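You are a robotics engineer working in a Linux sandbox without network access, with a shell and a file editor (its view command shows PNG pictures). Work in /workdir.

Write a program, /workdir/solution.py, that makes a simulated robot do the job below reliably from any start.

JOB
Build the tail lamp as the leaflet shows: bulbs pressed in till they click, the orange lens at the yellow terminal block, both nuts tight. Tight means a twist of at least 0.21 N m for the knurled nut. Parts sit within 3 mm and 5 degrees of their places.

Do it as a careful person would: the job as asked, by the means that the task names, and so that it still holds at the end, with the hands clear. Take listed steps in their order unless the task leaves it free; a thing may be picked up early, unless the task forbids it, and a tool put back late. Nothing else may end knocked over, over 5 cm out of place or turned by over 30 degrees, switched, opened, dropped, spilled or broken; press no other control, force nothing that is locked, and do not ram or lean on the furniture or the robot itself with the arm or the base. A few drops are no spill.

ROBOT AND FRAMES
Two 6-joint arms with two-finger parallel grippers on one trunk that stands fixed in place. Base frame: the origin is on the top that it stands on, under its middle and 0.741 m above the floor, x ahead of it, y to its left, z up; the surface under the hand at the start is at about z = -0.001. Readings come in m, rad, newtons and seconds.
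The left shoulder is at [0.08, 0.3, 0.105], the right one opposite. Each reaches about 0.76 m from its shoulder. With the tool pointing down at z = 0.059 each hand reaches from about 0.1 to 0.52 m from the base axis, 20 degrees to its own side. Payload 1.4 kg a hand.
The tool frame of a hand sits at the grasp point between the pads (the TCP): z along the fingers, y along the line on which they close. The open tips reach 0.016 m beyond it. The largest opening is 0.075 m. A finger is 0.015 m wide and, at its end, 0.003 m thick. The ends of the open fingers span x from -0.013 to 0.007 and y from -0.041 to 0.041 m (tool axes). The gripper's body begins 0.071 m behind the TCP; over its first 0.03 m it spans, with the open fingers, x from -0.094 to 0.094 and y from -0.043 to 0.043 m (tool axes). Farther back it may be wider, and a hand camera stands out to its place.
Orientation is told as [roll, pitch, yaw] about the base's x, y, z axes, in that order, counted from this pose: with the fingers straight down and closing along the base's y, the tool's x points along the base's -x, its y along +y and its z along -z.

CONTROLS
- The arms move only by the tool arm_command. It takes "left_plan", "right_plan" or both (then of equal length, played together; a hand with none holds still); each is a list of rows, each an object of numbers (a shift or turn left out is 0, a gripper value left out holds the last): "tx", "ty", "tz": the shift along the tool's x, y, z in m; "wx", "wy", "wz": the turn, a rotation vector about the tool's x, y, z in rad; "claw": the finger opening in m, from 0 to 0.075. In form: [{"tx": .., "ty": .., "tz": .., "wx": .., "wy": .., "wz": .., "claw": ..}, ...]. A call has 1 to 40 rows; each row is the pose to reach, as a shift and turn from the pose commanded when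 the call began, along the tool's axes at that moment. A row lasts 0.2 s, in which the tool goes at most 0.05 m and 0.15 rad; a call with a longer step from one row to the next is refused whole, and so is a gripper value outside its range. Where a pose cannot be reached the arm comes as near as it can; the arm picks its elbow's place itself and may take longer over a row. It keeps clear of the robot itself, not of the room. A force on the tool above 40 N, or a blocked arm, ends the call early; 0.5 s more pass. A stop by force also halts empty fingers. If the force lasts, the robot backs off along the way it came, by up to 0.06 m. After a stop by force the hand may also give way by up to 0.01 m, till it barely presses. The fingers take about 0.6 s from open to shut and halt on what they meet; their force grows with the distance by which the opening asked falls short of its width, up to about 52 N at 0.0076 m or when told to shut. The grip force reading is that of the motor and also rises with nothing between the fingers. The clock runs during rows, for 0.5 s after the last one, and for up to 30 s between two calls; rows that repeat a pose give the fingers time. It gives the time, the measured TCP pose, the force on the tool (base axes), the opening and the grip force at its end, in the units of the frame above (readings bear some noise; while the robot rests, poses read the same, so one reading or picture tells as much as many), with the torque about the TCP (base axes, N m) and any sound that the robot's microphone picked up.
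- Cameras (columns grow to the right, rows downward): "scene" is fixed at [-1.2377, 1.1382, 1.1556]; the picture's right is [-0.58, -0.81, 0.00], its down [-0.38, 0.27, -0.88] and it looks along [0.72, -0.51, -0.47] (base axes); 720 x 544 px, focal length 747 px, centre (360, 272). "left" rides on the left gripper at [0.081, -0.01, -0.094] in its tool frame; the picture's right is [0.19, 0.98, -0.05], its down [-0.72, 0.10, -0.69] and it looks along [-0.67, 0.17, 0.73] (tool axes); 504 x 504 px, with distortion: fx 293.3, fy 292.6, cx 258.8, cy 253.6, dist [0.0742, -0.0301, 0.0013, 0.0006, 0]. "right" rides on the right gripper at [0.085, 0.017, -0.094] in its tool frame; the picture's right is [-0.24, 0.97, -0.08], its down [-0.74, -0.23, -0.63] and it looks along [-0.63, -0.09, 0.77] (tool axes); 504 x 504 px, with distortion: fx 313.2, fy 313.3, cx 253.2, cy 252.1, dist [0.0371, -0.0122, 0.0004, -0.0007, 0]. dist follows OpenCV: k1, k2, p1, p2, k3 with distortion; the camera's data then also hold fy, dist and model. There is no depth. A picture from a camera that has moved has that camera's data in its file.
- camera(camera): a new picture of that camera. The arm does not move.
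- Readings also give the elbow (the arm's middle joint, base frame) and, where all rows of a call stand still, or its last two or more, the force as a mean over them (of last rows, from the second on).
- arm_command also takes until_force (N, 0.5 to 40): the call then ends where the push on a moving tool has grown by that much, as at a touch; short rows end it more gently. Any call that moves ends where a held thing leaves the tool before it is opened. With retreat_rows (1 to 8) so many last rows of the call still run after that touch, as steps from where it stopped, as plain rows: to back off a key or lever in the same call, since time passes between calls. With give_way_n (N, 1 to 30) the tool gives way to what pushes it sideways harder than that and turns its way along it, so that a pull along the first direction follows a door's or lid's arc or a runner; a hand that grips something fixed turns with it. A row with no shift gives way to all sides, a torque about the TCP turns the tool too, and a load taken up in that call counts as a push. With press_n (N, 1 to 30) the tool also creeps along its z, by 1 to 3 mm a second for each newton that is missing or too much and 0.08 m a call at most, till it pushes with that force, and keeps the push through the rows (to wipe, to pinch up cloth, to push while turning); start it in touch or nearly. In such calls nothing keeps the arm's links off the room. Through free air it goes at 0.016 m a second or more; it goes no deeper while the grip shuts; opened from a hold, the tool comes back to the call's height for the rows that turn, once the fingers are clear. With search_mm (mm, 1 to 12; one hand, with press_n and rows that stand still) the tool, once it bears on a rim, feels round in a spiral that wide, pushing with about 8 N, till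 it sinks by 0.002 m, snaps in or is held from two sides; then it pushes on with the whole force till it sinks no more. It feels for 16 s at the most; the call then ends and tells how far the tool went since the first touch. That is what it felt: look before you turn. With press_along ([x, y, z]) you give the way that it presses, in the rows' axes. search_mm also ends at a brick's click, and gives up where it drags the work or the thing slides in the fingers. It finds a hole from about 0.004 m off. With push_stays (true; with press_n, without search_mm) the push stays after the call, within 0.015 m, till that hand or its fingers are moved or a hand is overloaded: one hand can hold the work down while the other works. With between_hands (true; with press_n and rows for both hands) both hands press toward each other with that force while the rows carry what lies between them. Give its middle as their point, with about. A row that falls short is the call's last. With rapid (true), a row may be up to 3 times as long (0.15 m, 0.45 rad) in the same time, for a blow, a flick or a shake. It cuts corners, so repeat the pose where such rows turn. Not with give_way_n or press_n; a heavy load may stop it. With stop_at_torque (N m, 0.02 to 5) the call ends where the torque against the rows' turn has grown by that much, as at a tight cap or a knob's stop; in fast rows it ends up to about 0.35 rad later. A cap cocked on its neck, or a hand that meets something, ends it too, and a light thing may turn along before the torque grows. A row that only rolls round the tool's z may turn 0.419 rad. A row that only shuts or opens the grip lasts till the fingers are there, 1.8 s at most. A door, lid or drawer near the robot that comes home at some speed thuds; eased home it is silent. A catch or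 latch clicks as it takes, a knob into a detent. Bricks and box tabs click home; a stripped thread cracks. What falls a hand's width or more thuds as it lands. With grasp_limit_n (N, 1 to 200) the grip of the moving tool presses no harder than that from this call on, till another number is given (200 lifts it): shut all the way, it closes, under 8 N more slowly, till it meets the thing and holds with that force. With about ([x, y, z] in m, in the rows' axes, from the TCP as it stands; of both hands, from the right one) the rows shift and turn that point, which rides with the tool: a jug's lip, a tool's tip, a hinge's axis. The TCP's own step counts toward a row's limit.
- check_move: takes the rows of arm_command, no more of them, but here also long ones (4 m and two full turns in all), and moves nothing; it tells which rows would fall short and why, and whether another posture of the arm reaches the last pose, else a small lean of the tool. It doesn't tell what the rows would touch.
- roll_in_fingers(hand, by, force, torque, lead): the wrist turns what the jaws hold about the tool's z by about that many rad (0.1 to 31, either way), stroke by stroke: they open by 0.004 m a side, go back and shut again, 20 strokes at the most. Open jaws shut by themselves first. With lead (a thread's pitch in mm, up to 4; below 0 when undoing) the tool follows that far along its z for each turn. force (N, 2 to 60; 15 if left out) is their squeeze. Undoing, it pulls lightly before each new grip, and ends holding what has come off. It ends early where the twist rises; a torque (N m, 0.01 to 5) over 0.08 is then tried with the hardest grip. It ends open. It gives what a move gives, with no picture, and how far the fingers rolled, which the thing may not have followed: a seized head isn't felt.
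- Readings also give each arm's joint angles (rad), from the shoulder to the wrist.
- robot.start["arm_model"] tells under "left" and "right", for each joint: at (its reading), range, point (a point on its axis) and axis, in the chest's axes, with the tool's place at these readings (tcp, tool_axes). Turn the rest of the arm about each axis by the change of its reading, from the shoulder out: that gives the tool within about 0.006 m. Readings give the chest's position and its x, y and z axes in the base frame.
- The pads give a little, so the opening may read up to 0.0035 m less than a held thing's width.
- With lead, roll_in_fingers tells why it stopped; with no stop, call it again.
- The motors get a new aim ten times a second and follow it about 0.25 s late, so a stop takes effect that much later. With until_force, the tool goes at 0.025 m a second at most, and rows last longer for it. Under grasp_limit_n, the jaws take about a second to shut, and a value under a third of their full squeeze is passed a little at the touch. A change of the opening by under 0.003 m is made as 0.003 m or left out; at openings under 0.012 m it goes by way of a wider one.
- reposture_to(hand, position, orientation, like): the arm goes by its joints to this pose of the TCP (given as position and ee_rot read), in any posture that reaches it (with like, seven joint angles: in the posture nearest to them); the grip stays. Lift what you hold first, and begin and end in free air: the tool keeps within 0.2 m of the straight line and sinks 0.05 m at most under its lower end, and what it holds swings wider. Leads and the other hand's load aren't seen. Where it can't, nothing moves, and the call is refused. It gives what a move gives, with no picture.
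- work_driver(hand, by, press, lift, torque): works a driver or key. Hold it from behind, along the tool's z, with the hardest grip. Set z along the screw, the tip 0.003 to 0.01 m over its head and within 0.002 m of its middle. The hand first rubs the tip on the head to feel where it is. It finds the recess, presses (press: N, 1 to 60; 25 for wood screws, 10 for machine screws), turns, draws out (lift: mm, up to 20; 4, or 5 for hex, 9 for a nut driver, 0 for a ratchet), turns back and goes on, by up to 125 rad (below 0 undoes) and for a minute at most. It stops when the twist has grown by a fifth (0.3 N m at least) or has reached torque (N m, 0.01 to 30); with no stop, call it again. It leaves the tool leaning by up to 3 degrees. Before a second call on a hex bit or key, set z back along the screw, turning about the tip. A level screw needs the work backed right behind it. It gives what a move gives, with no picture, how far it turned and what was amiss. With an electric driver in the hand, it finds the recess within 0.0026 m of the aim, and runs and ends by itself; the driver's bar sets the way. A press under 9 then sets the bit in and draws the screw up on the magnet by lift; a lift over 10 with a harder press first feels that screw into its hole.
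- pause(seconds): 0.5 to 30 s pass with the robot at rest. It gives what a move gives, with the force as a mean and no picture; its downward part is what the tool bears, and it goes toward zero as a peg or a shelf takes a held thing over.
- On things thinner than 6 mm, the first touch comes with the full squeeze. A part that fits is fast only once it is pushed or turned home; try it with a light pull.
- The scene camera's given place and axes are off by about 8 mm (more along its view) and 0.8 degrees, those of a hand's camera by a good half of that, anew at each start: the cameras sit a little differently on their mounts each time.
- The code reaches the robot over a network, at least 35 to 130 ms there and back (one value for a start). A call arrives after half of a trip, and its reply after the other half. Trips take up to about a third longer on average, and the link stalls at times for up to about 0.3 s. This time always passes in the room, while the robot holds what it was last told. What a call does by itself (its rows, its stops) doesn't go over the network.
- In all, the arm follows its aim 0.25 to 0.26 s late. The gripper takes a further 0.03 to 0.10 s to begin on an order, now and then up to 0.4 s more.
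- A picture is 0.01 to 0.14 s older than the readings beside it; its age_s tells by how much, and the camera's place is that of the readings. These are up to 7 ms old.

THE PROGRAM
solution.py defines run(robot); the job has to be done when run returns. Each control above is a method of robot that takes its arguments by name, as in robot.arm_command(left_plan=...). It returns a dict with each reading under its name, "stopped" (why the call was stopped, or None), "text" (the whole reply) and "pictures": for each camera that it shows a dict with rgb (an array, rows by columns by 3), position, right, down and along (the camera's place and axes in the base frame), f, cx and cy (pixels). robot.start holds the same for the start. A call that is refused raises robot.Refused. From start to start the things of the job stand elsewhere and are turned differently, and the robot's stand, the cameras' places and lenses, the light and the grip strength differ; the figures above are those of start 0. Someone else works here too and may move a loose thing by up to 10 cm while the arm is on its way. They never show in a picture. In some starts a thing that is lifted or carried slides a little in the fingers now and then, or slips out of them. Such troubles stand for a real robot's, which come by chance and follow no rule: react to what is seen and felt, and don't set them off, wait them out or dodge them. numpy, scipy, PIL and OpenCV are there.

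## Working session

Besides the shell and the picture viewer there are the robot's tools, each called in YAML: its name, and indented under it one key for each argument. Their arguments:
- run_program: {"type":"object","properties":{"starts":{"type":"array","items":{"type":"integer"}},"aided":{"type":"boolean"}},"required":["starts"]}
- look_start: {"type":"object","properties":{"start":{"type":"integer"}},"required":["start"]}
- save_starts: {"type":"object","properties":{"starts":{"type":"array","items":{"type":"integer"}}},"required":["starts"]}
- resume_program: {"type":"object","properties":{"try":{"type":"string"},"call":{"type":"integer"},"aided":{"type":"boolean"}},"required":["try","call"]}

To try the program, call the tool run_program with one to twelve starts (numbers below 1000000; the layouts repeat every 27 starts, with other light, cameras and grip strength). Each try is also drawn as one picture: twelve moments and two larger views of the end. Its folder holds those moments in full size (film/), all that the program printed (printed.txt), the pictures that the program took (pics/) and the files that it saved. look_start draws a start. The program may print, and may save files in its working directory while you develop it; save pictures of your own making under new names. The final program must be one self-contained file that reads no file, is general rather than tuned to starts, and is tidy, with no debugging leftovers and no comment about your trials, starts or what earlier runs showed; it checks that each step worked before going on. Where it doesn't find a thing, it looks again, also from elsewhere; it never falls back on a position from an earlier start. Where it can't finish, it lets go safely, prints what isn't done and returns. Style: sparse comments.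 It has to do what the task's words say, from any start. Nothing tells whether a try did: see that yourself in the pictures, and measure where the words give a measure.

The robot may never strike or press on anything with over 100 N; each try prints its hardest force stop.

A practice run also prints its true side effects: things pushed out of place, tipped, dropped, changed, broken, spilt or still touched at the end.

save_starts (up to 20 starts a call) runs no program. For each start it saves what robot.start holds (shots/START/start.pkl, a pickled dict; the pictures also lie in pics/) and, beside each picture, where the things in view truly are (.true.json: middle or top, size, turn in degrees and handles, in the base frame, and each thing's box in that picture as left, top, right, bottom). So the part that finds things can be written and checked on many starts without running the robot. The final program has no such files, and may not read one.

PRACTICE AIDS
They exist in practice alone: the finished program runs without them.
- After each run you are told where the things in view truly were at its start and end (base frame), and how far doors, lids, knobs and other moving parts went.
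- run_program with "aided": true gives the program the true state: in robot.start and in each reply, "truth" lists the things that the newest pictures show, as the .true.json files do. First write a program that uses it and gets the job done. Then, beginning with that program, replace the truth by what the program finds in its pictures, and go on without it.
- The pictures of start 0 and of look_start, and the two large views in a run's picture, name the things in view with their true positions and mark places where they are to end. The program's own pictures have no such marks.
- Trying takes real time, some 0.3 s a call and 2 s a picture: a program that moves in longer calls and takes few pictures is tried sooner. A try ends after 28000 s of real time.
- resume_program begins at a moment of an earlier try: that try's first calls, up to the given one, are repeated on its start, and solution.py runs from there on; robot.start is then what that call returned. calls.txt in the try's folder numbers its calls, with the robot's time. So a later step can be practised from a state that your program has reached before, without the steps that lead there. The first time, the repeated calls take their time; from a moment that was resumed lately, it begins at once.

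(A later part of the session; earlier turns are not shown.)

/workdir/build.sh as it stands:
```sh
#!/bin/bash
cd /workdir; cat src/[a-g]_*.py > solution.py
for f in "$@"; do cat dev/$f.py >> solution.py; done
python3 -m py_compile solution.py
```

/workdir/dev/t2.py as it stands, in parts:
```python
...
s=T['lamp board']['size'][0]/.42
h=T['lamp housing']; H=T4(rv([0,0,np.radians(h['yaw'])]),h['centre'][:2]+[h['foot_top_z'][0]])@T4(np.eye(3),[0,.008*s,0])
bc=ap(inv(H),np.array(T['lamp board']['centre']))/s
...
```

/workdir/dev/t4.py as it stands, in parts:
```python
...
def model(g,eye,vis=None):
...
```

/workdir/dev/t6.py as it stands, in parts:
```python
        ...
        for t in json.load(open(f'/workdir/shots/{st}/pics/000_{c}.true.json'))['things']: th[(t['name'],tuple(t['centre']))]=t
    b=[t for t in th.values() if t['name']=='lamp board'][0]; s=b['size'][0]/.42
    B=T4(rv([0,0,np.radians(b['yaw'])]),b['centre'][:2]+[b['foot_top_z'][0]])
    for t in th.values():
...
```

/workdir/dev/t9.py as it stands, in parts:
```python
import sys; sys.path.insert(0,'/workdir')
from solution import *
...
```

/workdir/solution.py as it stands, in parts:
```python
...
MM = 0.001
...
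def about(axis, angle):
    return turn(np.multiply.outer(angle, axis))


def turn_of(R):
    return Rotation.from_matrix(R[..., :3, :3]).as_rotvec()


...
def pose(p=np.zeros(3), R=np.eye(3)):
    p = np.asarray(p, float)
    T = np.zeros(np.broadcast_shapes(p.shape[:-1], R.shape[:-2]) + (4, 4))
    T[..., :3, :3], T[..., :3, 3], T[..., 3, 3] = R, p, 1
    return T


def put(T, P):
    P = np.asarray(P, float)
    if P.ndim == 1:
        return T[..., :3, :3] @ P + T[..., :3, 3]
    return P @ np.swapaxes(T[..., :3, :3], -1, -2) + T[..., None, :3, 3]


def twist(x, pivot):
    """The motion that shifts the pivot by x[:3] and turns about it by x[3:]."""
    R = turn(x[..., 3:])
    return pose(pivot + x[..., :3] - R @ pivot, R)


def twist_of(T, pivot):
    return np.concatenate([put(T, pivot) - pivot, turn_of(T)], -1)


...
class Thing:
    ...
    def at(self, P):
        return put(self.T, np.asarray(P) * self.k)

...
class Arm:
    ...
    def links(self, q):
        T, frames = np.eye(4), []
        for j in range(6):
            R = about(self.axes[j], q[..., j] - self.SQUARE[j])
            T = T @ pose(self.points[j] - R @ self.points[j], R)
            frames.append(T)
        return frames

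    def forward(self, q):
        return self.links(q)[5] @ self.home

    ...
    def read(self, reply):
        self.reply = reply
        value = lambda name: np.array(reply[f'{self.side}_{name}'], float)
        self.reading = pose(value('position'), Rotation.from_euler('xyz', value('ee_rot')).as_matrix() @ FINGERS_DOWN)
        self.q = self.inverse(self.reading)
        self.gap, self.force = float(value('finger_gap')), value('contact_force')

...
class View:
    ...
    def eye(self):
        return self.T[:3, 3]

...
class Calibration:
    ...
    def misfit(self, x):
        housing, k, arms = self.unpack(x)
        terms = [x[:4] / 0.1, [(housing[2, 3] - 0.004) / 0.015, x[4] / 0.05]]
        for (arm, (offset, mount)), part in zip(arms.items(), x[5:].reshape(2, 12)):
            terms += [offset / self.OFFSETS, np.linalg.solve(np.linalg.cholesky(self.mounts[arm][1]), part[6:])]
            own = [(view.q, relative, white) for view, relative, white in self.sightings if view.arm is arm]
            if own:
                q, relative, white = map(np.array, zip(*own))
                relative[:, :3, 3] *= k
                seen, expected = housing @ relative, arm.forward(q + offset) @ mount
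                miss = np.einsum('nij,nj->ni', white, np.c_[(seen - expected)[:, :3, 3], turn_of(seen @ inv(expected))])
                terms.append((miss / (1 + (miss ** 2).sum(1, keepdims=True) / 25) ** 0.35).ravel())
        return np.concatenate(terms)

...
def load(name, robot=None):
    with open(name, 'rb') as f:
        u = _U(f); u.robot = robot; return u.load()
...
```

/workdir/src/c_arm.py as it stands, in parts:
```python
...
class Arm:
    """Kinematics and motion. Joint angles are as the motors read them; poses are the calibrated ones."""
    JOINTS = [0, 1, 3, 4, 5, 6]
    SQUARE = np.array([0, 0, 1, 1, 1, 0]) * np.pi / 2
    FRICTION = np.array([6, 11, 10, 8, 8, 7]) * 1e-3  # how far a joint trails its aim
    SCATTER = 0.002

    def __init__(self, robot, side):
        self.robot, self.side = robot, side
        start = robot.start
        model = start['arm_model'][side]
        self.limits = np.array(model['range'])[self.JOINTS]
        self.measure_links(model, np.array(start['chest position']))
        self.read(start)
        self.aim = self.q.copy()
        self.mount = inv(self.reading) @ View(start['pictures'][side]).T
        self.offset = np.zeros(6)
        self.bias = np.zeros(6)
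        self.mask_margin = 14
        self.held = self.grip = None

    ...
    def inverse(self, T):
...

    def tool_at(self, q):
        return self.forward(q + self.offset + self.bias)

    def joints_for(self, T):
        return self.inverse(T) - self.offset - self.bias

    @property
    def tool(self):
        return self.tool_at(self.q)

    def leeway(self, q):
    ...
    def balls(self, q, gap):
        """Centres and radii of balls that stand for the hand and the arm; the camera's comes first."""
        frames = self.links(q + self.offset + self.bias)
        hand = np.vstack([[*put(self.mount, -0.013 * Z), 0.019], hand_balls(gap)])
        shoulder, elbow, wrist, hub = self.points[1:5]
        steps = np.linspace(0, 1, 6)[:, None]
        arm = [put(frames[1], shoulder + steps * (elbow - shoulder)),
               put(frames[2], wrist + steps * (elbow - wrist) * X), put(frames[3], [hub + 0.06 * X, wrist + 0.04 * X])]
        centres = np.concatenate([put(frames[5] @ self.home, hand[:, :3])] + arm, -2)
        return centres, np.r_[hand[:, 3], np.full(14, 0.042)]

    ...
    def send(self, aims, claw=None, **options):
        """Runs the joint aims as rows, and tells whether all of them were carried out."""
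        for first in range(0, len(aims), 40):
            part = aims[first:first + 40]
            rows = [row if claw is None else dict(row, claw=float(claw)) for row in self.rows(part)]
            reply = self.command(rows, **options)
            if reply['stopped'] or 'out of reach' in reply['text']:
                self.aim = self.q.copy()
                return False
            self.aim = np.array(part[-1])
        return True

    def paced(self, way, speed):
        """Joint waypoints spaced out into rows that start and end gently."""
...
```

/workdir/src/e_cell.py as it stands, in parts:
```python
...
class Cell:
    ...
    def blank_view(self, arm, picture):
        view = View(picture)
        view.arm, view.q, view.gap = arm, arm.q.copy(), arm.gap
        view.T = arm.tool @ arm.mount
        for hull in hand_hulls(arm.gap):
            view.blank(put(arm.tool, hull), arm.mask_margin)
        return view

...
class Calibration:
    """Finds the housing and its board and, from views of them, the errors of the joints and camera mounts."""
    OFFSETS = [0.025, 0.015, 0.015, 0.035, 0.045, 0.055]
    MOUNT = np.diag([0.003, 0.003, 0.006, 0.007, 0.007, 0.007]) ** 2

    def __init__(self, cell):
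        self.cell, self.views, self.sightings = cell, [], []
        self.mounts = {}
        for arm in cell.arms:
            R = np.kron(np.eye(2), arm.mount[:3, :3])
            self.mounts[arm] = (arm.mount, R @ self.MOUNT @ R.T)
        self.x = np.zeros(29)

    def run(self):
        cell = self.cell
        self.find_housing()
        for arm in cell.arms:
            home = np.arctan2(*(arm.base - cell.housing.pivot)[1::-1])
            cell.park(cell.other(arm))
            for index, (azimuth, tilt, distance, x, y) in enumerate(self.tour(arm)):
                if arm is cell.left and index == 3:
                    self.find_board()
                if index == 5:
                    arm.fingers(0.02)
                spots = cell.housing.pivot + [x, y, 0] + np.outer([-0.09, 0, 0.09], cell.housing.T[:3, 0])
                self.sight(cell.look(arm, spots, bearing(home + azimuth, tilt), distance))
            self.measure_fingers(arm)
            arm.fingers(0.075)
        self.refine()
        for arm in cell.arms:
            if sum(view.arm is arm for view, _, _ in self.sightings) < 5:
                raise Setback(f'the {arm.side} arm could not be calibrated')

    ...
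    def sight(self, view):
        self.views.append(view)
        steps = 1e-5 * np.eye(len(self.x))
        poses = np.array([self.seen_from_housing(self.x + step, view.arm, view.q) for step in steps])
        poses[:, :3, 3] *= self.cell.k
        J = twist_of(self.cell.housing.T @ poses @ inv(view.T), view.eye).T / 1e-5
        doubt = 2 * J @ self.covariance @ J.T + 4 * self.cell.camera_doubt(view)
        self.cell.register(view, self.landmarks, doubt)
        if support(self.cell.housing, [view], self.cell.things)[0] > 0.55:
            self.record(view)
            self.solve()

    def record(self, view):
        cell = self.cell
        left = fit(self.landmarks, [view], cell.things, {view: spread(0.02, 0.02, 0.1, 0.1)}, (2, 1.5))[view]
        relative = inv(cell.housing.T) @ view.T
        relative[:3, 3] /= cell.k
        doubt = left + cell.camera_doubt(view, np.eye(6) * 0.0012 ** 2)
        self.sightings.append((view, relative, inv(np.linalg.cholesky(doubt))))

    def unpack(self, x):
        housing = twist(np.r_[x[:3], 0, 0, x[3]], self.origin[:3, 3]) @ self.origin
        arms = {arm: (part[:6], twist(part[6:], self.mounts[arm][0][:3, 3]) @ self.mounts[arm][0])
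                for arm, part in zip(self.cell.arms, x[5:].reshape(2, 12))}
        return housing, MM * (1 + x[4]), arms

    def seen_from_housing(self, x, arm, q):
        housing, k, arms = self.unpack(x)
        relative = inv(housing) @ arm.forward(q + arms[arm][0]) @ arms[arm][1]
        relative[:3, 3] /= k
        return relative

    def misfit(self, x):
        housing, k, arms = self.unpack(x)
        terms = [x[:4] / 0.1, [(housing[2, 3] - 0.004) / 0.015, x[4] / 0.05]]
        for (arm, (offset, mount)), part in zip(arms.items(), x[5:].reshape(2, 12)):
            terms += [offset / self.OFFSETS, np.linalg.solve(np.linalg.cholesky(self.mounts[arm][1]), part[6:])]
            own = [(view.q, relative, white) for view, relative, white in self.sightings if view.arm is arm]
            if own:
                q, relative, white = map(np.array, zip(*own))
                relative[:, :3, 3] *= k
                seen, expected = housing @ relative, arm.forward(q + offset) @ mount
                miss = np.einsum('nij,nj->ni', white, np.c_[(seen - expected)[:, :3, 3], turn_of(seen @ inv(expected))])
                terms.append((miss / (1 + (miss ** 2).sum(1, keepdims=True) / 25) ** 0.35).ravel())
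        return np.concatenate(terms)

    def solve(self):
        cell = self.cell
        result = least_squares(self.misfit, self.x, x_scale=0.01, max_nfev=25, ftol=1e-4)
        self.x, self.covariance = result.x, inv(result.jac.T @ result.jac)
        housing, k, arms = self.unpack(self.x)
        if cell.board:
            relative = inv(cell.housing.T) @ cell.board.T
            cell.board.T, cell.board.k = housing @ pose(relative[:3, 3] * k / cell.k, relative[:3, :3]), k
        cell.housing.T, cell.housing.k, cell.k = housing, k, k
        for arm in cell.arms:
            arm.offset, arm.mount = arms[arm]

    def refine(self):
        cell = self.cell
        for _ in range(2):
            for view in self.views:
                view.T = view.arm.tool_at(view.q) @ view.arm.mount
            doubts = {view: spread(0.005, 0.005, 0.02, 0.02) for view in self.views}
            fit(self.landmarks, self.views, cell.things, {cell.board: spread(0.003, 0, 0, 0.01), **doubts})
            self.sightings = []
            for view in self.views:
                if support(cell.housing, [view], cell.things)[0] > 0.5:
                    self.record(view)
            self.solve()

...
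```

```bash
cd /workdir && cat > dev/t10.py <<'E'
import sys; sys.path.insert(0,'/workdir')
from solution import *
def grav(arm,q):
    F=arm.links(q); P=[put(T,p) for T,p in zip(F,arm.points)]; A=[T[...,:3,:3]@a for T,a in zip(F,arm.axes)]
    H=F[5]@arm.home
    ms=[(1,(P[1]+P[2])/2,1.3),(2,(P[2]+P[3])/2,1.0),(3,(P[3]+P[4])/2,.45),(4,P[5],.4),(5,put(H,[-.04,0,-.1]),.8)]
    return np.array([sum(m*(A[j]*np.cross(c-P[j],[0,0,-9.81])).sum(-1) for k,c,m in ms if k>=j) for j in range(6)]).T
for st in (4,12,33,45):
    cell,cal,start=load(f'runs/010_start{st}/state.pkl')
    T={t['name']:t for t in start['truth']}; h=T['lamp housing']; k=T['lamp board']['size'][0]/420
    H=pose(h['centre'][:2]+[h['foot_top_z'][0]],about(Z,np.radians(h['yaw'])))@pose([0,8*k,0])
    print('=====',st,k,cell.k,h['foot_top_z'])
    for arm in cell.arms:
        S=[(v.q,v.lead,r,w) for v,r,w in cal.sightings if v.arm is arm]
        q,lead,rel,W=map(np.array,zip(*S)); tau=grav(arm,q); mount=cal.mounts[arm][0]
        names=['off','sag','glash','dlash','gain','base','sin','cos']
        for use in ([0],[0,5],[0,1,5],[0,1,3,5],[0,1,2,3,5],[0,1,3,4,5],[0,1,3,5,6,7]):
            u=np.zeros(8); u[use]=1
            def res(x,raw=False):
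                X_=x[13:].reshape(8,6)*u[:,None]
                dq=X_[0]+X_[1]*tau+X_[2]*np.tanh(tau/.1)+X_[3]*np.tanh(lead/.003)+X_[4]*(q-q.mean(0))+X_[6]*np.sin(q)+X_[7]*np.cos(q)
                r=rel.copy(); r[:,:3,3]*=k*(1+x[12])
                seen=twist(x[6:12],H[:3,3])@H@r; ex=twist(X_[5],arm.base)@arm.forward(q+dq)@twist(x[:6],mount[:3,3])@mount
                e=np.c_[(seen-ex)[:,:3,3],turn_of(seen@inv(ex))]
                m=np.einsum('nij,nj->ni',W,e)
                if raw: return e,m
                return np.r_[m.ravel(),x[:3]/.005,x[3:6]/.01,x[6:9]/.0004,x[9:11]/.0003,x[11]/.005,x[12]/.001,x[13:]/.05]
            r=least_squares(res,np.zeros(61),loss='soft_l1',x_scale=.01); e,m=res(r.x,True)
            X_=r.x[13:].reshape(8,6)*1e3
            print(arm.side,use,'chi %.2f'%np.sqrt((m**2).mean()),np.sqrt((e**2).mean(0))*1e3,'mount',r.x[:3]*1e3)
            if len(use)>=5 and 2 not in use or use==[0,1,3,5]:
                print('      ',' | '.join(f'{names[i]} {X_[i].round(1)}' for i in use))
E
OMP_NUM_THREADS=1 python3 dev/t10.py
```

```text
===== 4 0.0009333333333333333 0.0009371125502115989 [0.002, 0.054]
left [0] chi 1.09 [0.99 0.65 0.55 2.69 5.25 2.84] mount [ 9.02  1.65 -0.69]
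left [0, 5] chi 1.03 [0.84 0.65 0.58 2.79 4.4  2.92] mount [ 8.62  1.79 -1.6 ]
left [0, 1, 5] chi 0.88 [0.75 0.58 0.47 2.56 3.74 2.71] mount [ 8.56  1.84 -0.77]
left [0, 1, 3, 5] chi 0.68 [0.67 0.5  0.46 2.63 3.58 1.2 ] mount [ 8.51  1.9  -0.64]
       off [ -9.3  -6.8 -17.5  35.7 -39.1 -46.6] | sag [  0.    1.6   3.3   4.5  14.2 -16.2] | dlash [-2.8  0.   0.2 -0.5 -0.7 -0.9] | base [  9.4  -0.4  -3.3   0.2 -10.    9.3]
left [0, 1, 2, 3, 5] chi 0.56 [0.69 0.5  0.41 2.22 3.17 1.18] mount [ 8.49  1.95 -0.86]
left [0, 1, 3, 4, 5] chi 0.64 [0.72 0.5  0.46 2.46 3.5  1.22] mount [ 8.52  1.89 -0.61]
       off [ -9.5  14.7 -30.   32.6 -39.3 -47.1] | sag [  0.   -4.4   6.2   5.2  22.7 -21.8] | dlash [-2.7 -0.2  0.1 -0.6 -0.7 -0.8] | gain [ 0.  46.8 -0.7  2.7  4.2 -0.2] | base [ 9.3 -0.5 -2.4  0.4 -9.6  9.5]
left [0, 1, 3, 5, 6, 7] chi 0.60 [0.69 0.49 0.48 2.14 3.15 1.09] mount [ 8.45  1.91 -0.67]
       off [ -8.9 -23.7 -18.   10.2 -46.2 -46.5] | sag [ -0.   -1.    3.8   6.6  -2.3 -23.5] | dlash [-2.7  0.   0.2 -0.4 -0.5 -0.9] | base [ 9.4 -0.5 -2.   0.4 -9.9  8.9] | sin [-0.  13.5  3.6 19.5  7.7 -0.4] | cos [-0.9 30.   0.9  5.9  9.2 -0.6]
right [0] chi 1.40 [1.66 0.89 1.27 2.05 5.25 2.87] mount [-1.53  6.39 -5.99]
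right [0, 5] chi 1.06 [1.51 0.5  0.67 1.49 2.8  2.6 ] mount [-1.4   6.33 -3.72]
right [0, 1, 5] chi 0.99 [1.44 0.52 0.58 1.11 2.7  2.48] mount [-1.37  6.32 -2.68]
right [0, 1, 3, 5] chi 0.73 [0.96 0.4  0.48 1.06 2.42 1.17] mount [-1.44  6.35 -3.37]
       off [ -2.9  21.7 -12.  -98.  -29.4  23.5] | sag [-0.   0.6  2.4  7.  23.6 -4.5] | dlash [-2.9 -0.8 -1.  -0.4 -0.6 -1. ] | base [-18.1  -4.1   2.8  -2.  -27.5  -3. ]
right [0, 1, 2, 3, 5] chi 0.71 [0.96 0.41 0.47 1.12 2.49 1.16] mount [-1.45  6.32 -3.31]
right [0, 1, 3, 4, 5] chi 0.73 [0.98 0.38 0.5  1.13 2.48 1.15] mount [-1.48  6.36 -3.51]
       off [  -2.9   12.8   -8.7 -100.1  -29.5   23.6] | sag [-0.   1.7  2.3  7.3 24.5 -7.8] | dlash [-2.8 -0.8 -1.  -0.4 -0.7 -1. ] | gain [-2.  -9.5 -2.3 -0.6 -1.4 -0. ] | base [-17.8  -3.8   2.9   0.2 -29.   -2.9]
right [0, 1, 3, 5, 6, 7] chi 0.72 [1.   0.37 0.51 1.16 2.49 1.13] mount [-1.48  6.36 -3.35]
       off [   2.     9.8  -11.7 -103.2  -27.5   23.5] | sag [  0.    1.    2.5   7.6  10.6 -13.3] | dlash [-2.9 -0.7 -1.  -0.4 -0.6 -1. ] | base [-18.1  -4.1   3.   -1.5 -28.1   2. ] | sin [-9.1  0.7 -1.   3.3 -2.3 -0.2] | cos [-5.2 10.9  1.   2.1  6.5 -0.3]
===== 12 0.00105 0.0010500166396202866 [0.0, 0.058]
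left [0] chi 1.12 [0.61 0.52 0.49 2.71 3.93 2.83] mount [ 1.24 -1.71 -4.5 ]
left [0, 5] chi 1.06 [0.55 0.57 0.4  2.49 3.63 2.77] mount [ 1.14 -1.65 -4.64]
left [0, 1, 5] chi 0.89 [0.57 0.49 0.33 1.73 2.85 2.54] mount [ 1.15 -1.67 -3.27]
left [0, 1, 3, 5] chi 0.72 [0.49 0.35 0.3  1.41 2.8  1.22] mount [ 1.11 -1.63 -3.41]
       off [ -7.    6.2  -6.7  14.4 -16.3  48. ] | sag [-0.   1.   2.8  8.3 16.9 -1.6] | dlash [-2.5 -0.6 -0.4 -0.8 -1.1 -0.9] | base [  7.4   1.   -1.1   0.9 -23.8   7. ]
left [0, 1, 2, 3, 5] chi 0.58 [0.39 0.34 0.23 1.03 2.07 1.22] mount [ 1.12 -1.62 -3.48]
left [0, 1, 3, 4, 5] chi 0.68 [0.54 0.35 0.27 1.33 2.42 1.22] mount [ 1.12 -1.61 -3.34]
       off [ -7.   19.3 -13.7  12.2 -16.   47.9] | sag [ 0.  -3.6  4.6  8.7 19.8 -9.6] | dlash [-2.5 -0.8 -0.4 -0.5 -1.2 -0.6] | gain [ 0.5 36.4 -1.6 -2.5  1.2 -0.5] | base [  7.5   0.9  -0.5   0.8 -23.9   7. ]
left [0, 1, 3, 5, 6, 7] chi 0.63 [0.46 0.35 0.29 1.46 2.02 1.21] mount [ 1.09 -1.63 -3.32]
       off [ -7.2 -12.1 -11.  -12.5 -13.1  48.2] | sag [ 0.  -0.4  3.1  9.1  7.4 -3.1] | dlash [-2.5 -0.6 -0.3 -0.5 -1.2 -0.7] | base [  7.7   1.   -0.5   0.9 -24.3   7.2] | sin [ 0.7  5.   6.3 23.3 -3.4 -0.6] | cos [ 0.  25.2  0.   9.8  5.9 -0.7]
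right [0] chi 1.25 [1.2  0.75 1.34 1.96 3.3  2.73] mount [-3.7  -0.53  6.67]
right [0, 5] chi 0.99 [1.06 0.7  0.76 1.72 2.22 2.71] mount [-4.01 -0.6   6.32]
right [0, 1, 5] chi 0.96 [1.07 0.68 0.66 1.56 2.3  2.66] mount [-3.95 -0.62  6.79]
right [0, 1, 3, 5] chi 0.69 [0.38 0.55 0.61 1.54 2.04 1.41] mount [-3.77 -0.64  5.88]
       off [  1.6  -1.9 -12.5  43.2 -14.2   5.7] | sag [-0.   0.5  3.   1.4 14.5 18.4] | dlash [-2.7 -0.8 -0.1 -0.1 -0.6 -1. ] | base [ 15.9  -3.9  -0.6  -7.5 -13.9   1.6]
right [0, 1, 2, 3, 5] chi 0.67 [0.36 0.55 0.61 1.47 2.05 1.3 ] mount [-3.75 -0.63  5.86]
right [0, 1, 3, 4, 5] chi 0.67 [0.38 0.54 0.57 1.5  1.99 1.31] mount [-3.68 -0.65  5.77]
       off [  1.6   2.3 -21.   43.6 -15.4   5.1] | sag [-0.  -0.1  4.8  0.1 26.2 -8.5] | dlash [-2.9 -0.7  0.1  0.1 -0.8 -0.8] | gain [ 1.7  3.3 -3.2 -1.7  5.9 -0.8] | base [ 15.9  -3.5  -0.9  -8.  -12.6   1.6]
right [0, 1, 3, 5, 6, 7] chi 0.65 [0.37 0.54 0.56 1.5  1.99 1.23] mount [-3.71 -0.65  5.94]
       off [  2.4   0.2 -12.1  33.5 -23.6   6.3] | sag [ 0.   0.1  3.8  1.5 13.5 -3.1] | dlash [-2.8 -0.8  0.1  0.1 -0.6 -0.9] | base [ 16.1  -4.   -0.4  -8.2 -12.7   2.4] | sin [ 0.1  1.7 -4.3  6.1 10.6 -0.9] | cos [-1.7 -0.8  0.7  5.7  3.6  0.1]
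===== 33 0.0010285714285714286 0.0010262964048140366 [0.003, 0.06]
left [0] chi 1.17 [0.81 0.7  0.53 3.12 3.65 2.8 ] mount [ 6.91 -0.63 -1.85]
left [0, 5] chi 1.10 [0.67 0.73 0.44 2.6  3.4  2.84] mount [ 6.62 -0.5  -2.43]
left [0, 1, 5] chi 0.95 [0.71 0.65 0.33 1.83 3.1  2.73] mount [ 6.71 -0.48 -1.51]
left [0, 1, 3, 5] chi 0.72 [0.53 0.43 0.35 1.84 2.69 1.17] mount [ 6.72 -0.4  -1.44]
       off [ -5.2   2.3  -8.   10.3 -33.4 -51.3] | sag [ 0.   0.8  1.   7.8 18.2 -9.3] | dlash [-2.8 -0.6 -0.1 -0.7 -0.7 -0.8] | base [  3.1   0.3  -2.1   2.7 -15.8   5.2]
left [0, 1, 2, 3, 5] chi 0.58 [0.46 0.42 0.28 1.41 1.48 1.15] mount [ 6.68 -0.41 -1.61]
left [0, 1, 3, 4, 5] chi 0.71 [0.55 0.39 0.36 1.72 2.78 1.17] mount [ 6.78 -0.38 -1.54]
       off [ -5.1  -1.9  -6.1   8.2 -33.1 -51.1] | sag [-0.   2.   0.9  9.5 17.3 -5.1] | dlash [-2.9 -0.5  0.  -1.  -0.6 -0.7] | gain [ 0.4 -8.9 -0.5  6.3 -0.3 -0.2] | base [  3.1   0.3  -1.7   2.4 -15.8   5.1]
left [0, 1, 3, 5, 6, 7] chi 0.63 [0.48 0.37 0.38 1.57 2.08 1.12] mount [ 6.72 -0.33 -1.61]
       off [ -4.9 -38.3  -1.8   2.9 -38.9 -50.3] | sag [ 0.   4.2  0.5 10.   2.1 -5.6] | dlash [-2.9 -0.5 -0.2 -1.  -0.6 -0.7] | base [  3.2   0.3  -1.4   2.2 -15.8   4.9] | sin [  0.6 -32.6  -0.4   5.3   6.5  -0.3] | cos [ 0.2 22.9  0.7 -4.3  9.1  0.2]
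right [0] chi 1.31 [1.24 0.87 1.02 2.04 4.62 2.61] mount [ 2.73  2.22 -2.44]
right [0, 5] chi 1.03 [1.   0.77 0.66 2.   2.55 2.79] mount [ 2.07  2.44 -3.09]
right [0, 1, 5] chi 0.87 [1.01 0.73 0.48 1.65 2.08 2.4 ] mount [ 2.17  2.26 -1.85]
right [0, 1, 3, 5] chi 0.55 [0.44 0.44 0.44 1.33 1.43 0.99] mount [ 2.12  2.4  -2.3 ]
       off [ -3.   -0.4 -26.1  10.1 -30.2  18.3] | sag [ -0.    0.8   3.7   5.2  17.6 -13.3] | dlash [-3.1 -0.9 -0.1 -0.3 -1.4 -1. ] | base [  1.8  -4.5   0.1  -5.1 -12.2  -3. ]
right [0, 1, 2, 3, 5] chi 0.53 [0.45 0.43 0.42 1.22 1.34 1.02] mount [ 2.11  2.41 -2.43]
right [0, 1, 3, 4, 5] chi 0.53 [0.45 0.43 0.44 1.15 1.45 0.97] mount [ 2.15  2.38 -2.33]
       off [ -2.9   2.8 -30.1   8.6 -32.5  18.3] | sag [ -0.    0.4   4.6   5.9  38.9 -13. ] | dlash [-3.1 -0.9 -0.1 -0.3 -1.5 -1. ] | gain [ 0.4  3.2  0.1  2.7  9.9 -0.1] | base [  1.7  -4.6   0.4  -5.4 -11.6  -2.9]
right [0, 1, 3, 5, 6, 7] chi 0.52 [0.41 0.43 0.44 1.16 1.33 1.06] mount [ 2.15  2.38 -2.33]
       off [ -4.1  -2.5 -31.2   3.6 -35.6  18.5] | sag [  0.   -0.3   5.3   5.8  27.  -16.3] | dlash [-3.1 -0.9 -0.2 -0.3 -1.4 -1. ] | base [  1.6  -4.7   0.6  -5.6 -11.3  -4.1] | sin [ 2.1 13.3 -2.9  5.7  6.5 -0.1] | cos [ 1.6  7.8 -1.9 -1.1 -3.7  0. ]
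===== 45 0.0010238095238095238 0.0010285321696450016 [0.005, 0.061]
left [0] chi 1.11 [0.66 0.7  0.7  3.19 3.18 2.8 ] mount [ 3.75  0.13 -5.24]
left [0, 5] chi 1.05 [0.66 0.71 0.63 2.98 3.08 2.8 ] mount [ 3.51  0.19 -5.68]
left [0, 1, 5] chi 0.95 [0.68 0.66 0.59 2.51 2.92 2.77] mount [ 3.58  0.29 -4.77]
left [0, 1, 3, 5] chi 0.72 [0.52 0.5  0.55 2.3  2.59 1.21] mount [ 3.6   0.38 -4.47]
       off [ 3.2  1.4 -4.4 13.3 10.7 19.9] | sag [-0.   0.9  1.9  7.1 12.3 10. ] | dlash [-3.  -0.6 -0.1 -0.1 -1.3 -1. ] | base [  6.5   0.6  -0.4  -0.8 -16.5  -3.2]
left [0, 1, 2, 3, 5] chi 0.62 [0.48 0.48 0.51 1.84 2.19 1.2 ] mount [ 3.58  0.38 -4.63]
left [0, 1, 3, 4, 5] chi 0.72 [0.51 0.5  0.55 2.23 2.59 1.22] mount [ 3.58  0.38 -4.48]
       off [ 3.2  7.  -7.6 11.5 10.2 19.9] | sag [-0.  -0.8  2.9  7.9 21.3 11.6] | dlash [-3.  -0.6  0.1 -0.2 -1.3 -1. ] | gain [ 0.1 13.6 -1.1  2.4  4.   0.1] | base [  6.5   0.6   0.   -0.8 -16.7  -3.2]
left [0, 1, 3, 5, 6, 7] chi 0.69 [0.53 0.47 0.55 2.02 2.33 1.17] mount [ 3.52  0.41 -4.42]
       off [  3.6 -22.2   1.    5.7   8.   20. ] | sag [-0.   1.2  2.2  7.7 -9.3 21.3] | dlash [-3.1 -0.5 -0.  -0.2 -1.3 -0.9] | base [  6.4   0.6  -0.1  -1.1 -16.4  -3.6] | sin [ 0.  -7.8 -4.8  6.3  3.3  0.1] | cos [-0.7 22.   2.7  1.7 11.4  0.3]
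right [0] chi 1.11 [0.92 0.72 1.02 1.68 3.86 2.63] mount [-1.61 -0.15 -0.9 ]
right [0, 5] chi 0.87 [0.78 0.63 0.55 1.33 2.31 2.65] mount [-2.09 -0.31 -1.23]
right [0, 1, 5] chi 0.80 [0.77 0.6  0.49 1.   1.83 2.54] mount [-2.07 -0.31 -0.51]
right [0, 1, 3, 5] chi 0.48 [0.36 0.45 0.42 1.06 1.53 0.79] mount [-1.99 -0.36 -0.8 ]
       off [ -0.1   0.7 -14.7 -28.2  20.3 -35.5] | sag [ 0.   0.7  2.6  4.7 18.3  4.3] | dlash [-2.9 -0.7 -0.1 -0.1 -0.9 -0.9] | base [ -7.    2.8   0.8  -1.9 -17.   -0.1]
right [0, 1, 2, 3, 5] chi 0.47 [0.35 0.46 0.4  1.   1.43 0.8 ] mount [-1.99 -0.38 -0.87]
right [0, 1, 3, 4, 5] chi 0.48 [0.35 0.45 0.44 1.07 1.51 0.75] mount [-1.99 -0.37 -0.9 ]
       off [ -0.   -0.9 -13.5 -28.7  21.4 -35.5] | sag [ 0.   0.8  2.7  4.4 15.5  2.1] | dlash [-3.  -0.6  0.  -0.1 -0.8 -0.9] | gain [ 0.4 -1.2 -1.8 -0.7 -1.3 -0.1] | base [ -6.9   3.1   0.7  -1.5 -16.7  -0. ]
right [0, 1, 3, 5, 6, 7] chi 0.47 [0.34 0.46 0.43 1.08 1.49 0.71] mount [-2.02 -0.36 -0.94]
       off [  1.9   0.9 -20.  -20.8  16.9 -35.1] | sag [ 0.   0.2  2.4  4.9  1.4 -2.1] | dlash [-3.  -0.7  0.  -0.1 -0.7 -0.9] | base [ -7.    2.7   1.   -2.9 -16.2   1.8] | sin [-2.5  4.8  8.  -8.4  3.8 -0.3] | cos [-2.5  1.1  4.2 -3.5  9.7 -0.2]
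```

```bash
cd /workdir && cat > dev/t11.py <<'E'
import sys; sys.path.insert(0,'/workdir')
from solution import *
exec(open('dev/t10.py').read().split('for st in')[0])
D=[]
for st in (4,12,33,45):
    cell,cal,start=load(f'runs/010_start{st}/state.pkl')
    T={t['name']:t for t in start['truth']}; h=T['lamp housing']; k=T['lamp board']['size'][0]/420
    H=pose(h['centre'][:2]+[h['foot_top_z'][0]],about(Z,np.radians(h['yaw'])))@pose([0,8*k,0])
    for arm in cell.arms:
        S=[(v.q,v.lead,r,w) for v,r,w in cal.sightings if v.arm is arm]
        q,lead,rel,W=map(np.array,zip(*S)); D.append((arm,q,lead,rel,W,grav(arm,q),cal.mounts[arm][0],H,k))
    del cal
print(np.vstack([d[5] for d in D]).std(0),np.vstack([d[5] for d in D]).mean(0))
def one(d,x,dq):
    arm,q,lead,rel,W,tau,mount,H,k=d
    r=rel.copy(); r[:,:3,3]*=k*(1+x[18])
    seen=H@r; ex=twist(x[12:18],arm.base)@arm.forward(q+x[6:12]+dq)@twist(x[:6],mount[:3,3])@mount
    e=np.c_[(seen-ex)[:,:3,3],turn_of(seen@inv(ex))]
    return e,np.einsum('nij,nj->ni',W,e)
PR=np.r_[[.005]*3,[.01]*3,[.05]*6,[.02]*6,.001]
def pooled(model,g0,name):
    n=len(g0)
    def res(x):
        o=[(x[:n]-g0)/.05]
        for d,y in zip(D,x[n:].reshape(-1,19)): o+=[one(d,y,model(x[:n],d[5],d[2]))[1].ravel(),y/PR]
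        return np.concatenate(o)
    r=least_squares(res,np.r_[g0,np.zeros(19*len(D))],loss='soft_l1',x_scale=.01,max_nfev=15)
    E=[one(d,y,model(r.x[:n],d[5],d[2])) for d,y in zip(D,r.x[n:].reshape(-1,19))]
    print(name,'cost %.1f'%r.cost,np.sqrt((np.vstack([e[0] for e in E])**2).mean(0))*1e3); print(r.x[:n].reshape(-1,6)*1e3)
    return r.x[n:].reshape(-1,19),E
pooled(lambda g,t,l:g[:6]*t+g[6:12]*np.tanh(l/.003),np.zeros(12),'sag+d')
pooled(lambda g,t,l:g[:6]*t+g[6:12]*np.tanh(l/.003)+g[12:]*np.tanh(t/.1),np.zeros(18),'sag+d+g')
pooled(lambda g,t,l:g[:6]*t+g[6:12]*l/.007+g[12:]*np.tanh(t/.2),np.zeros(18),'sag+lin+g.2')
KP=np.array([80,80,80,10,10,10])
for t0 in (.1,.3):
    Y,E=pooled(lambda g,t,l:g[:6]*(t-KP*l)+g[6:12]*np.tanh((t-KP*l)/t0),np.zeros(12),'motor %g'%t0)
print(Y*1e3)
E
OMP_NUM_THREADS=1 python3 dev/t11.py
```

```text
[0.   3.76 0.36 0.38 0.2  0.01] [ 0.    6.46  5.5   0.34  0.09 -0.01]
sag+d cost 985.8 [0.96 1.25 1.08 2.32 3.97 1.93]
[[ 0.    0.49  0.52  6.49 -1.42  0.47]
 [-2.61 -0.69 -0.17 -0.24 -1.3  -1.04]]
sag+d+g cost 332.7 [0.63 0.52 0.47 1.61 2.12 1.18]
[[ 0.    0.66  1.48  4.1   5.53 -0.12]
 [-2.87 -0.7  -0.15 -0.35 -0.86 -0.97]
 [-0.    4.5  -2.89  1.9   2.56 -0.65]]
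sag+lin+g.2 cost 1114.0 [1.11 1.2  1.25 2.59 4.74 2.37]
[[ 0.    0.06  0.9   2.17 -1.83  0.37]
 [-2.98 -0.29 -0.02 -0.09 -0.78 -0.93]
 [ 0.    3.87 -2.63  2.52  0.39  1.85]]
motor 0.1 cost 346.0 [0.63 0.52 0.49 1.64 2.04 1.24]
[[ 1.05  0.62  0.26  4.39  4.09 -9.32]
 [ 2.23  4.86  3.33  1.75  2.6   2.66]]
motor 0.3 cost 364.0 [0.63 0.56 0.59 1.65 2.18 1.23]
[[-1.66  0.61  0.33  2.86 -5.59  0.49]
 [ 3.94  5.64  2.26  3.11  7.57  3.7 ]]
[[   8.75    4.54   -0.35    2.87   -0.96   19.01   -9.61   -7.16    0.3    30.43  -38.74  -27.29    9.18   -0.32   -1.72    0.18   -9.87    8.46    0.23]
 [  -0.89    7.62   -0.81    2.21    2.43    7.25   -4.48   20.79    0.8  -115.6   -33.58   14.1   -20.82   -9.65   11.53  -13.43  -26.91   -4.06    1.25]
 [   0.81   -4.05   -3.78   -2.07    5.62  -20.47   -7.49    1.3     6.37   11.94  -16.54   28.25    7.24    1.07   -0.79    1.    -22.52    6.56    0.41]
 [  -3.81   -0.42    5.72   -5.59   -4.63    2.36    1.95  -10.14    3.22   38.14  -14.23    4.12   16.38   -3.83   -0.76   -8.45  -14.02    1.73    0.31]
 [   6.93    2.29   -1.79   -1.21   -9.08   22.32   -5.33   -3.54   -3.14    6.74  -32.76  -29.86    2.9     0.44   -1.48    3.08  -14.45    4.68   -0.05]
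 [   2.01    3.22   -2.56   -1.5    -1.57    6.6    -2.99   -7.57   -6.67    5.75  -29.36   11.98    1.61   -4.9     0.61   -8.28   -9.99   -2.58   -0.7 ]
 [   3.44   -0.52   -4.62   -3.3     1.51   -8.32    3.72   -3.66    4.89   10.7    10.79   13.06    6.55    0.74    0.04   -0.46  -16.12   -3.26    0.07]
 [  -1.79   -2.11   -0.87   -2.33    2.51  -14.53    0.26   -6.53   -3.39  -32.36   21.95  -21.32   -7.51    1.99    1.72   -5.45  -13.96    0.22   -0.1 ]]
```

```bash
cd /workdir && python3 - <<'E'
p='src/c_arm.py'; s=open(p).read()
s=s.replace('''    SCATTER = 0.002
''','''    SCATTER = 0.002
    SAG = np.array([0, 0.7, 1.5, 4.1, 5.5, 0]) * 1e-3  # rad per N m that the motors don't see
    PLAY_UNDER_WEIGHT = np.array([0, 4.5, 0, 1.9, 2.6, 0]) * 1e-3
    PLAY = np.array([2.8, 0.7, 0.2, 0.4, 0.9, 1.0]) * 1e-3
''')
s=s.replace('''        self.read(start)
        self.aim = self.q.copy()
''','''        self.read(start)
        self.aim, self.play = self.q.copy(), np.zeros(6)
''')
s=s.replace('''        self.offset = np.zeros(6)
        self.bias = np.zeros(6)
''','''        self.stand, self.offset = np.eye(4), np.zeros(6)
''')
s=s.replace('''    def tool_at(self, q):
        return self.forward(q + self.offset + self.bias)

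    def joints_for(self, T):
        return self.inverse(T) - self.offset - self.bias

    @property
    def tool(self):
        return self.tool_at(self.q)
''','''    def sag(self, q):
        frames = self.links(q)
        P = [put(T, p) for T, p in zip(frames, self.points)]
        masses = [(0, P[0]), (1.3, (P[1] + P[2]) / 2), (1.0, (P[2] + P[3]) / 2), (0.45, (P[3] + P[4]) / 2),
                  (0.4, P[5]), (0.8, put(frames[5] @ self.home, [-0.04, 0, -0.1]))]
        moments = [np.cross(sum(m * (at - P[j]) for m, at in masses[j:]), -9.81 * Z) for j in range(6)]
        torque = np.stack([(T[..., :3, :3] @ a * M).sum(-1) for T, a, M in zip(frames, self.axes, moments)], -1)
        return self.SAG * torque + self.PLAY_UNDER_WEIGHT * np.tanh(torque / 0.1)

    def tool_at(self, q):
        return self.stand @ self.forward(q + self.offset + self.sag(q))

    def joints_for(self, T):
        q = self.inverse(inv(self.stand) @ T) - self.offset
        return q - self.sag(q)

    @property
    def tool(self):
        return self.tool_at(self.q + self.play)
''')
s=s.replace("frames = self.links(q + self.offset + self.bias)","frames = [self.stand @ T for T in self.links(q + self.offset + self.sag(q))]")
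s=s.replace('''            self.aim = np.array(part[-1])
        return True
''','''            self.aim = np.array(part[-1])
            self.play = -self.PLAY * np.tanh((self.aim - self.q) / 0.003)
        return True
''')
open(p,'w').write(s)
p='src/e_cell.py'; s=open(p).read()
s=s.replace("view.arm, view.q, view.gap = arm, arm.q.copy(), arm.gap","view.arm, view.q, view.gap = arm, arm.q + arm.play, arm.gap")
s=s.replace('''    OFFSETS = [0.025, 0.015, 0.015, 0.035, 0.045, 0.055]
''','''    OFFSETS = [0.003, 0.012, 0.012, 0.04, 0.035, 0.045]
    STAND = [0.01, 0.005, 0.003, 0.006, 0.018, 0.015]
''')
s=s.replace("np.zeros(29)","np.zeros(41)")
a=s.index("    def unpack(self, x):"); b=s.index("    def refine(self):")
s=s[:a]+'''    def unpack(self, x):
        housing = twist(np.r_[x[:3], 0, 0, x[3]], self.origin[:3, 3]) @ self.origin
        return housing, MM * (1 + x[4]), dict(zip(self.cell.arms, x[5:].reshape(2, 3, 6)))

    def chain(self, arm, errors):
        mount = self.mounts[arm][0]
        return twist(errors[0], arm.base), errors[1], twist(errors[2], mount[:3, 3]) @ mount

    def seen_from_housing(self, x, arm, q):
        housing, k, errors = self.unpack(x)
        stand, offset, mount = self.chain(arm, errors[arm])
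        relative = inv(housing) @ stand @ arm.forward(q + offset) @ mount
        relative[:3, 3] /= k
        return relative

    def misfit(self, x):
        housing, k, errors = self.unpack(x)
        terms = [x[:4] / 0.1, [(housing[2, 3] - 0.004) / 0.015, x[4] / 0.05]]
        for arm, error in errors.items():
            stand, offset, mount = self.chain(arm, error)
            terms += [error[0] / self.STAND, error[1] / self.OFFSETS,
                      np.linalg.solve(np.linalg.cholesky(self.mounts[arm][1]), error[2])]
            own = [sighting[1:] for sighting in self.sightings if sighting[0].arm is arm]
            if own:
                q, relative, white = map(np.array, zip(*own))
                relative[:, :3, 3] *= k
                seen, expected = housing @ relative, stand @ arm.forward(q + offset) @ mount
                miss = np.einsum('nij,nj->ni', white, np.c_[(seen - expected)[:, :3, 3], turn_of(seen @ inv(expected))])
                terms.append((miss / (1 + (miss ** 2).sum(1, keepdims=True) / 25) ** 0.35).ravel())
        return np.concatenate(terms)

    def solve(self):
        cell = self.cell
        result = least_squares(self.misfit, self.x, x_scale=0.01, max_nfev=25, ftol=1e-4)
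        self.x, self.covariance = result.x, inv(result.jac.T @ result.jac)
        housing, k, errors = self.unpack(self.x)
        if cell.board:
            relative = inv(cell.housing.T) @ cell.board.T
            cell.board.T, cell.board.k = housing @ pose(relative[:3, 3] * k / cell.k, relative[:3, :3]), k
        cell.housing.T, cell.housing.k, cell.k = housing, k, k
        for arm in cell.arms:
            arm.stand, arm.offset, arm.mount = self.chain(arm, errors[arm])

'''+s[b:]
s=s.replace("self.sightings.append((view, relative, inv(","self.sightings.append((view, view.q + view.arm.sag(view.q), relative, inv(")
s=s.replace("for view, _, _ in self.sightings","for view, *_ in self.sightings")
s=s.replace('''        steps = 1e-5 * np.eye(len(self.x))
        poses = np.array([self.seen_from_housing(self.x + step, view.arm, view.q) for step in steps])''','''        q = view.q + view.arm.sag(view.q)
        poses = np.array([self.seen_from_housing(x, view.arm, q) for x in self.x + 1e-5 * np.eye(len(self.x))])''')
open(p,'w').write(s)
E
./build.sh dbg r_cal; cat > dev/t12.py <<'E'
import sys; sys.path.insert(0,'/workdir')
from solution import *
for st in (4,12,33,45):
    cell,cal,start=load(f'runs/010_start{st}/state.pkl')
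    T={t['name']:t for t in start['truth']}; h=T['lamp housing']
    S=[]
    for v,r,w in cal.sightings:
        v.q=v.q-Arm.PLAY*np.tanh(v.lead/.003); S.append((v,v.q+v.arm.sag(v.q),r,w))
    out=[]
    for n in (99,21):
        cal.x=np.zeros(41); cal.sightings=S[:n]; cal.solve(); cal.solve()
        print(st,n,'%.1f'%(cell.k*420e3),T['lamp board']['size'][0],cell.housing.at([0,-8,0])*1e3,h['centre']); print(cal.x[5:].reshape(2,-1).round(4)*1e3)
        out.append([inv(cell.housing.T)@s[0].arm.tool_at(s[0].q)@s[0].arm.mount@inv(cal.mounts[s[0].arm][0]) for s in S])
        for arm in cell.arms:
            E=[]
            for v,q,r,w in S[21:]:
                if v.arm is arm:
                    r=r.copy(); r[:3,3]*=cell.k; E.append(twist_of(cell.housing.T@r@inv(arm.tool_at(v.q)@arm.mount),cell.housing.pivot))
            print('    ',arm.side,np.sqrt(np.mean(np.square(E),0))*1e3)
    print('   tool diff',np.sqrt(np.mean((np.array(out[0])-out[1])[:,:3,3]**2,0))*1e3)
E
OMP_NUM_THREADS=1 python3 dev/t12.py
```

```text
4 99 392.6 0.392 [273.19 205.62   1.88] [0.269, 0.203, 0.028]
[[ 13.3   2.   -1.9  -0.2 -11.2  19.   -0.8  -5.2  -5.3  31.5 -38.6 -47.2   8.7   1.8  -0.3   2.8  -0.8  -0.8]
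 [-13.3  -2.    2.   -5.9 -25.1  -4.5  -0.2  12.2  -9.1 -96.4 -29.   25.5  -1.3   6.1  -4.1   2.    3.5  -3.7]]
     left [0.37 0.42 0.38 2.42 2.81 1.17]
     right [1.06 0.43 0.54 1.05 2.23 1.14]
4 21 392.4 0.392 [273.22 205.51   2.25] [0.269, 0.203, 0.028]
[[ 12.9   1.3  -0.9   0.2 -11.4  22.2  -0.9  -6.3  -1.7  28.8 -39.1 -47.5   8.6   1.8  -0.3   3.1  -0.7  -0.8]
 [-13.   -1.3   1.   -6.2 -24.5  -4.2  -0.2  10.7 -11.9 -91.8 -28.5  21.8  -1.3   5.8  -4.5   1.4   3.   -3.6]]
     left [0.43 0.4  0.41 2.54 3.02 1.32]
     right [1.15 0.66 0.57 1.56 3.2  1.58]
   tool diff [0.24 0.3  0.23]
12 99 441.7 0.441 [242.03 251.52   0.62] [0.251, 0.252, 0.029]
[[ -1.2   2.6  -0.2   0.7 -23.3   3.2  -0.1   3.4   0.   13.5 -16.4  48.4   1.3  -1.6  -3.6  -2.1   5.7  -0.2]
 [  1.4  -2.6   0.3  -6.6 -14.6  -6.7  -0.3  -6.9  -2.9  38.3 -14.1   6.4  -3.7  -0.7   5.8  -5.5  -4.4   0. ]]
     left [0.33 0.27 0.39 1.07 2.38 1.12]
     right [0.3  0.38 0.54 1.43 2.32 1.48]
12 21 442.1 0.441 [242.2  251.38   0.81] [0.251, 0.252, 0.029]
[[ -1.2   2.4  -0.2   0.2 -23.    3.9  -0.2   3.7  -1.7  15.  -15.8  48.9   1.3  -1.5  -3.7  -2.    5.3  -0.2]
 [  1.3  -2.4   0.3  -6.2 -13.3  -7.2  -0.3  -6.7  -4.   39.8 -12.9   4.7  -3.4  -0.5   5.3  -6.2  -3.6  -0.1]]
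     left [0.34 0.43 0.41 0.99 2.47 1.48]
     right [0.42 0.51 0.58 1.74 2.48 1.46]
   tool diff [0.22 0.18 0.23]
33 99 431.7 0.432 [242.75 176.02   3.56] [0.245, 0.174, 0.032]
[[  0.8   2.5  -0.9   2.7 -15.1   8.9  -0.3  -2.5  -7.    7.  -32.5 -51.    6.6  -0.5  -1.5  -1.1  -9.    1. ]
 [ -0.8  -2.5   0.9  -6.8 -10.8  -5.9  -0.2  -6.4 -11.2   6.7 -29.5  19.3   2.1   2.3  -2.4  -1.4  -1.4  -0.8]]
     left [0.35 0.35 0.29 1.12 1.49 0.93]
     right [0.39 0.31 0.39 1.22 1.58 1.12]
33 21 431.7 0.432 [242.53 175.42   3.14] [0.245, 0.174, 0.032]
[[  0.8   2.1  -0.5   3.4 -13.1   7.5  -0.3  -4.7  -3.2   3.9 -32.4 -51.5   6.7  -0.6  -1.7  -0.7  -9.1   1.1]
 [ -0.7  -2.1   0.5  -4.8 -10.9  -5.9  -0.2  -9.3  -3.    3.  -28.7  20.    1.9   2.4  -2.5  -1.   -1.3  -0.9]]
     left [0.41 0.41 0.37 1.98 1.61 1.35]
     right [0.57 0.4  0.58 1.29 2.06 1.21]
   tool diff [0.18 0.26 0.28]
45 99 430.1 0.43 [215.23 154.71   4.07] [0.216, 0.155, 0.033]
[[  4.8  -0.8  -0.7  -1.  -16.8   0.4  -0.   -2.1   0.7  11.   10.8  20.2   3.6   0.4  -4.4  -3.2   1.5  -1.3]
 [ -4.7   0.8   0.7  -4.2 -14.7   7.7   0.3  -5.7  -6.3 -32.7  21.3 -35.3  -1.9  -0.4  -1.   -2.3   2.6  -0.7]]
     left [0.37 0.33 0.36 1.43 1.91 1.25]
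     right [0.42 0.34 0.42 1.28 1.57 0.99]
45 21 430.0 0.43 [215.61 154.65   3.01] [0.216, 0.155, 0.033]
[[  5.2  -0.8  -1.3  -1.  -16.   -0.6   0.   -2.2   0.8  11.4  11.5  20.5   3.7   0.4  -4.   -2.6   0.7  -1.4]
 [ -5.1   0.8   1.4  -2.1 -14.8   7.6   0.3  -1.6  -3.3 -36.7  21.5 -35.5  -2.2  -0.6  -0.7  -2.2   1.3  -0.6]]
     left [0.42 0.39 0.38 1.41 2.48 1.34]
     right [0.66 0.5  0.49 1.84 2.4  1.13]
   tool diff [0.23 0.23 0.18]
```

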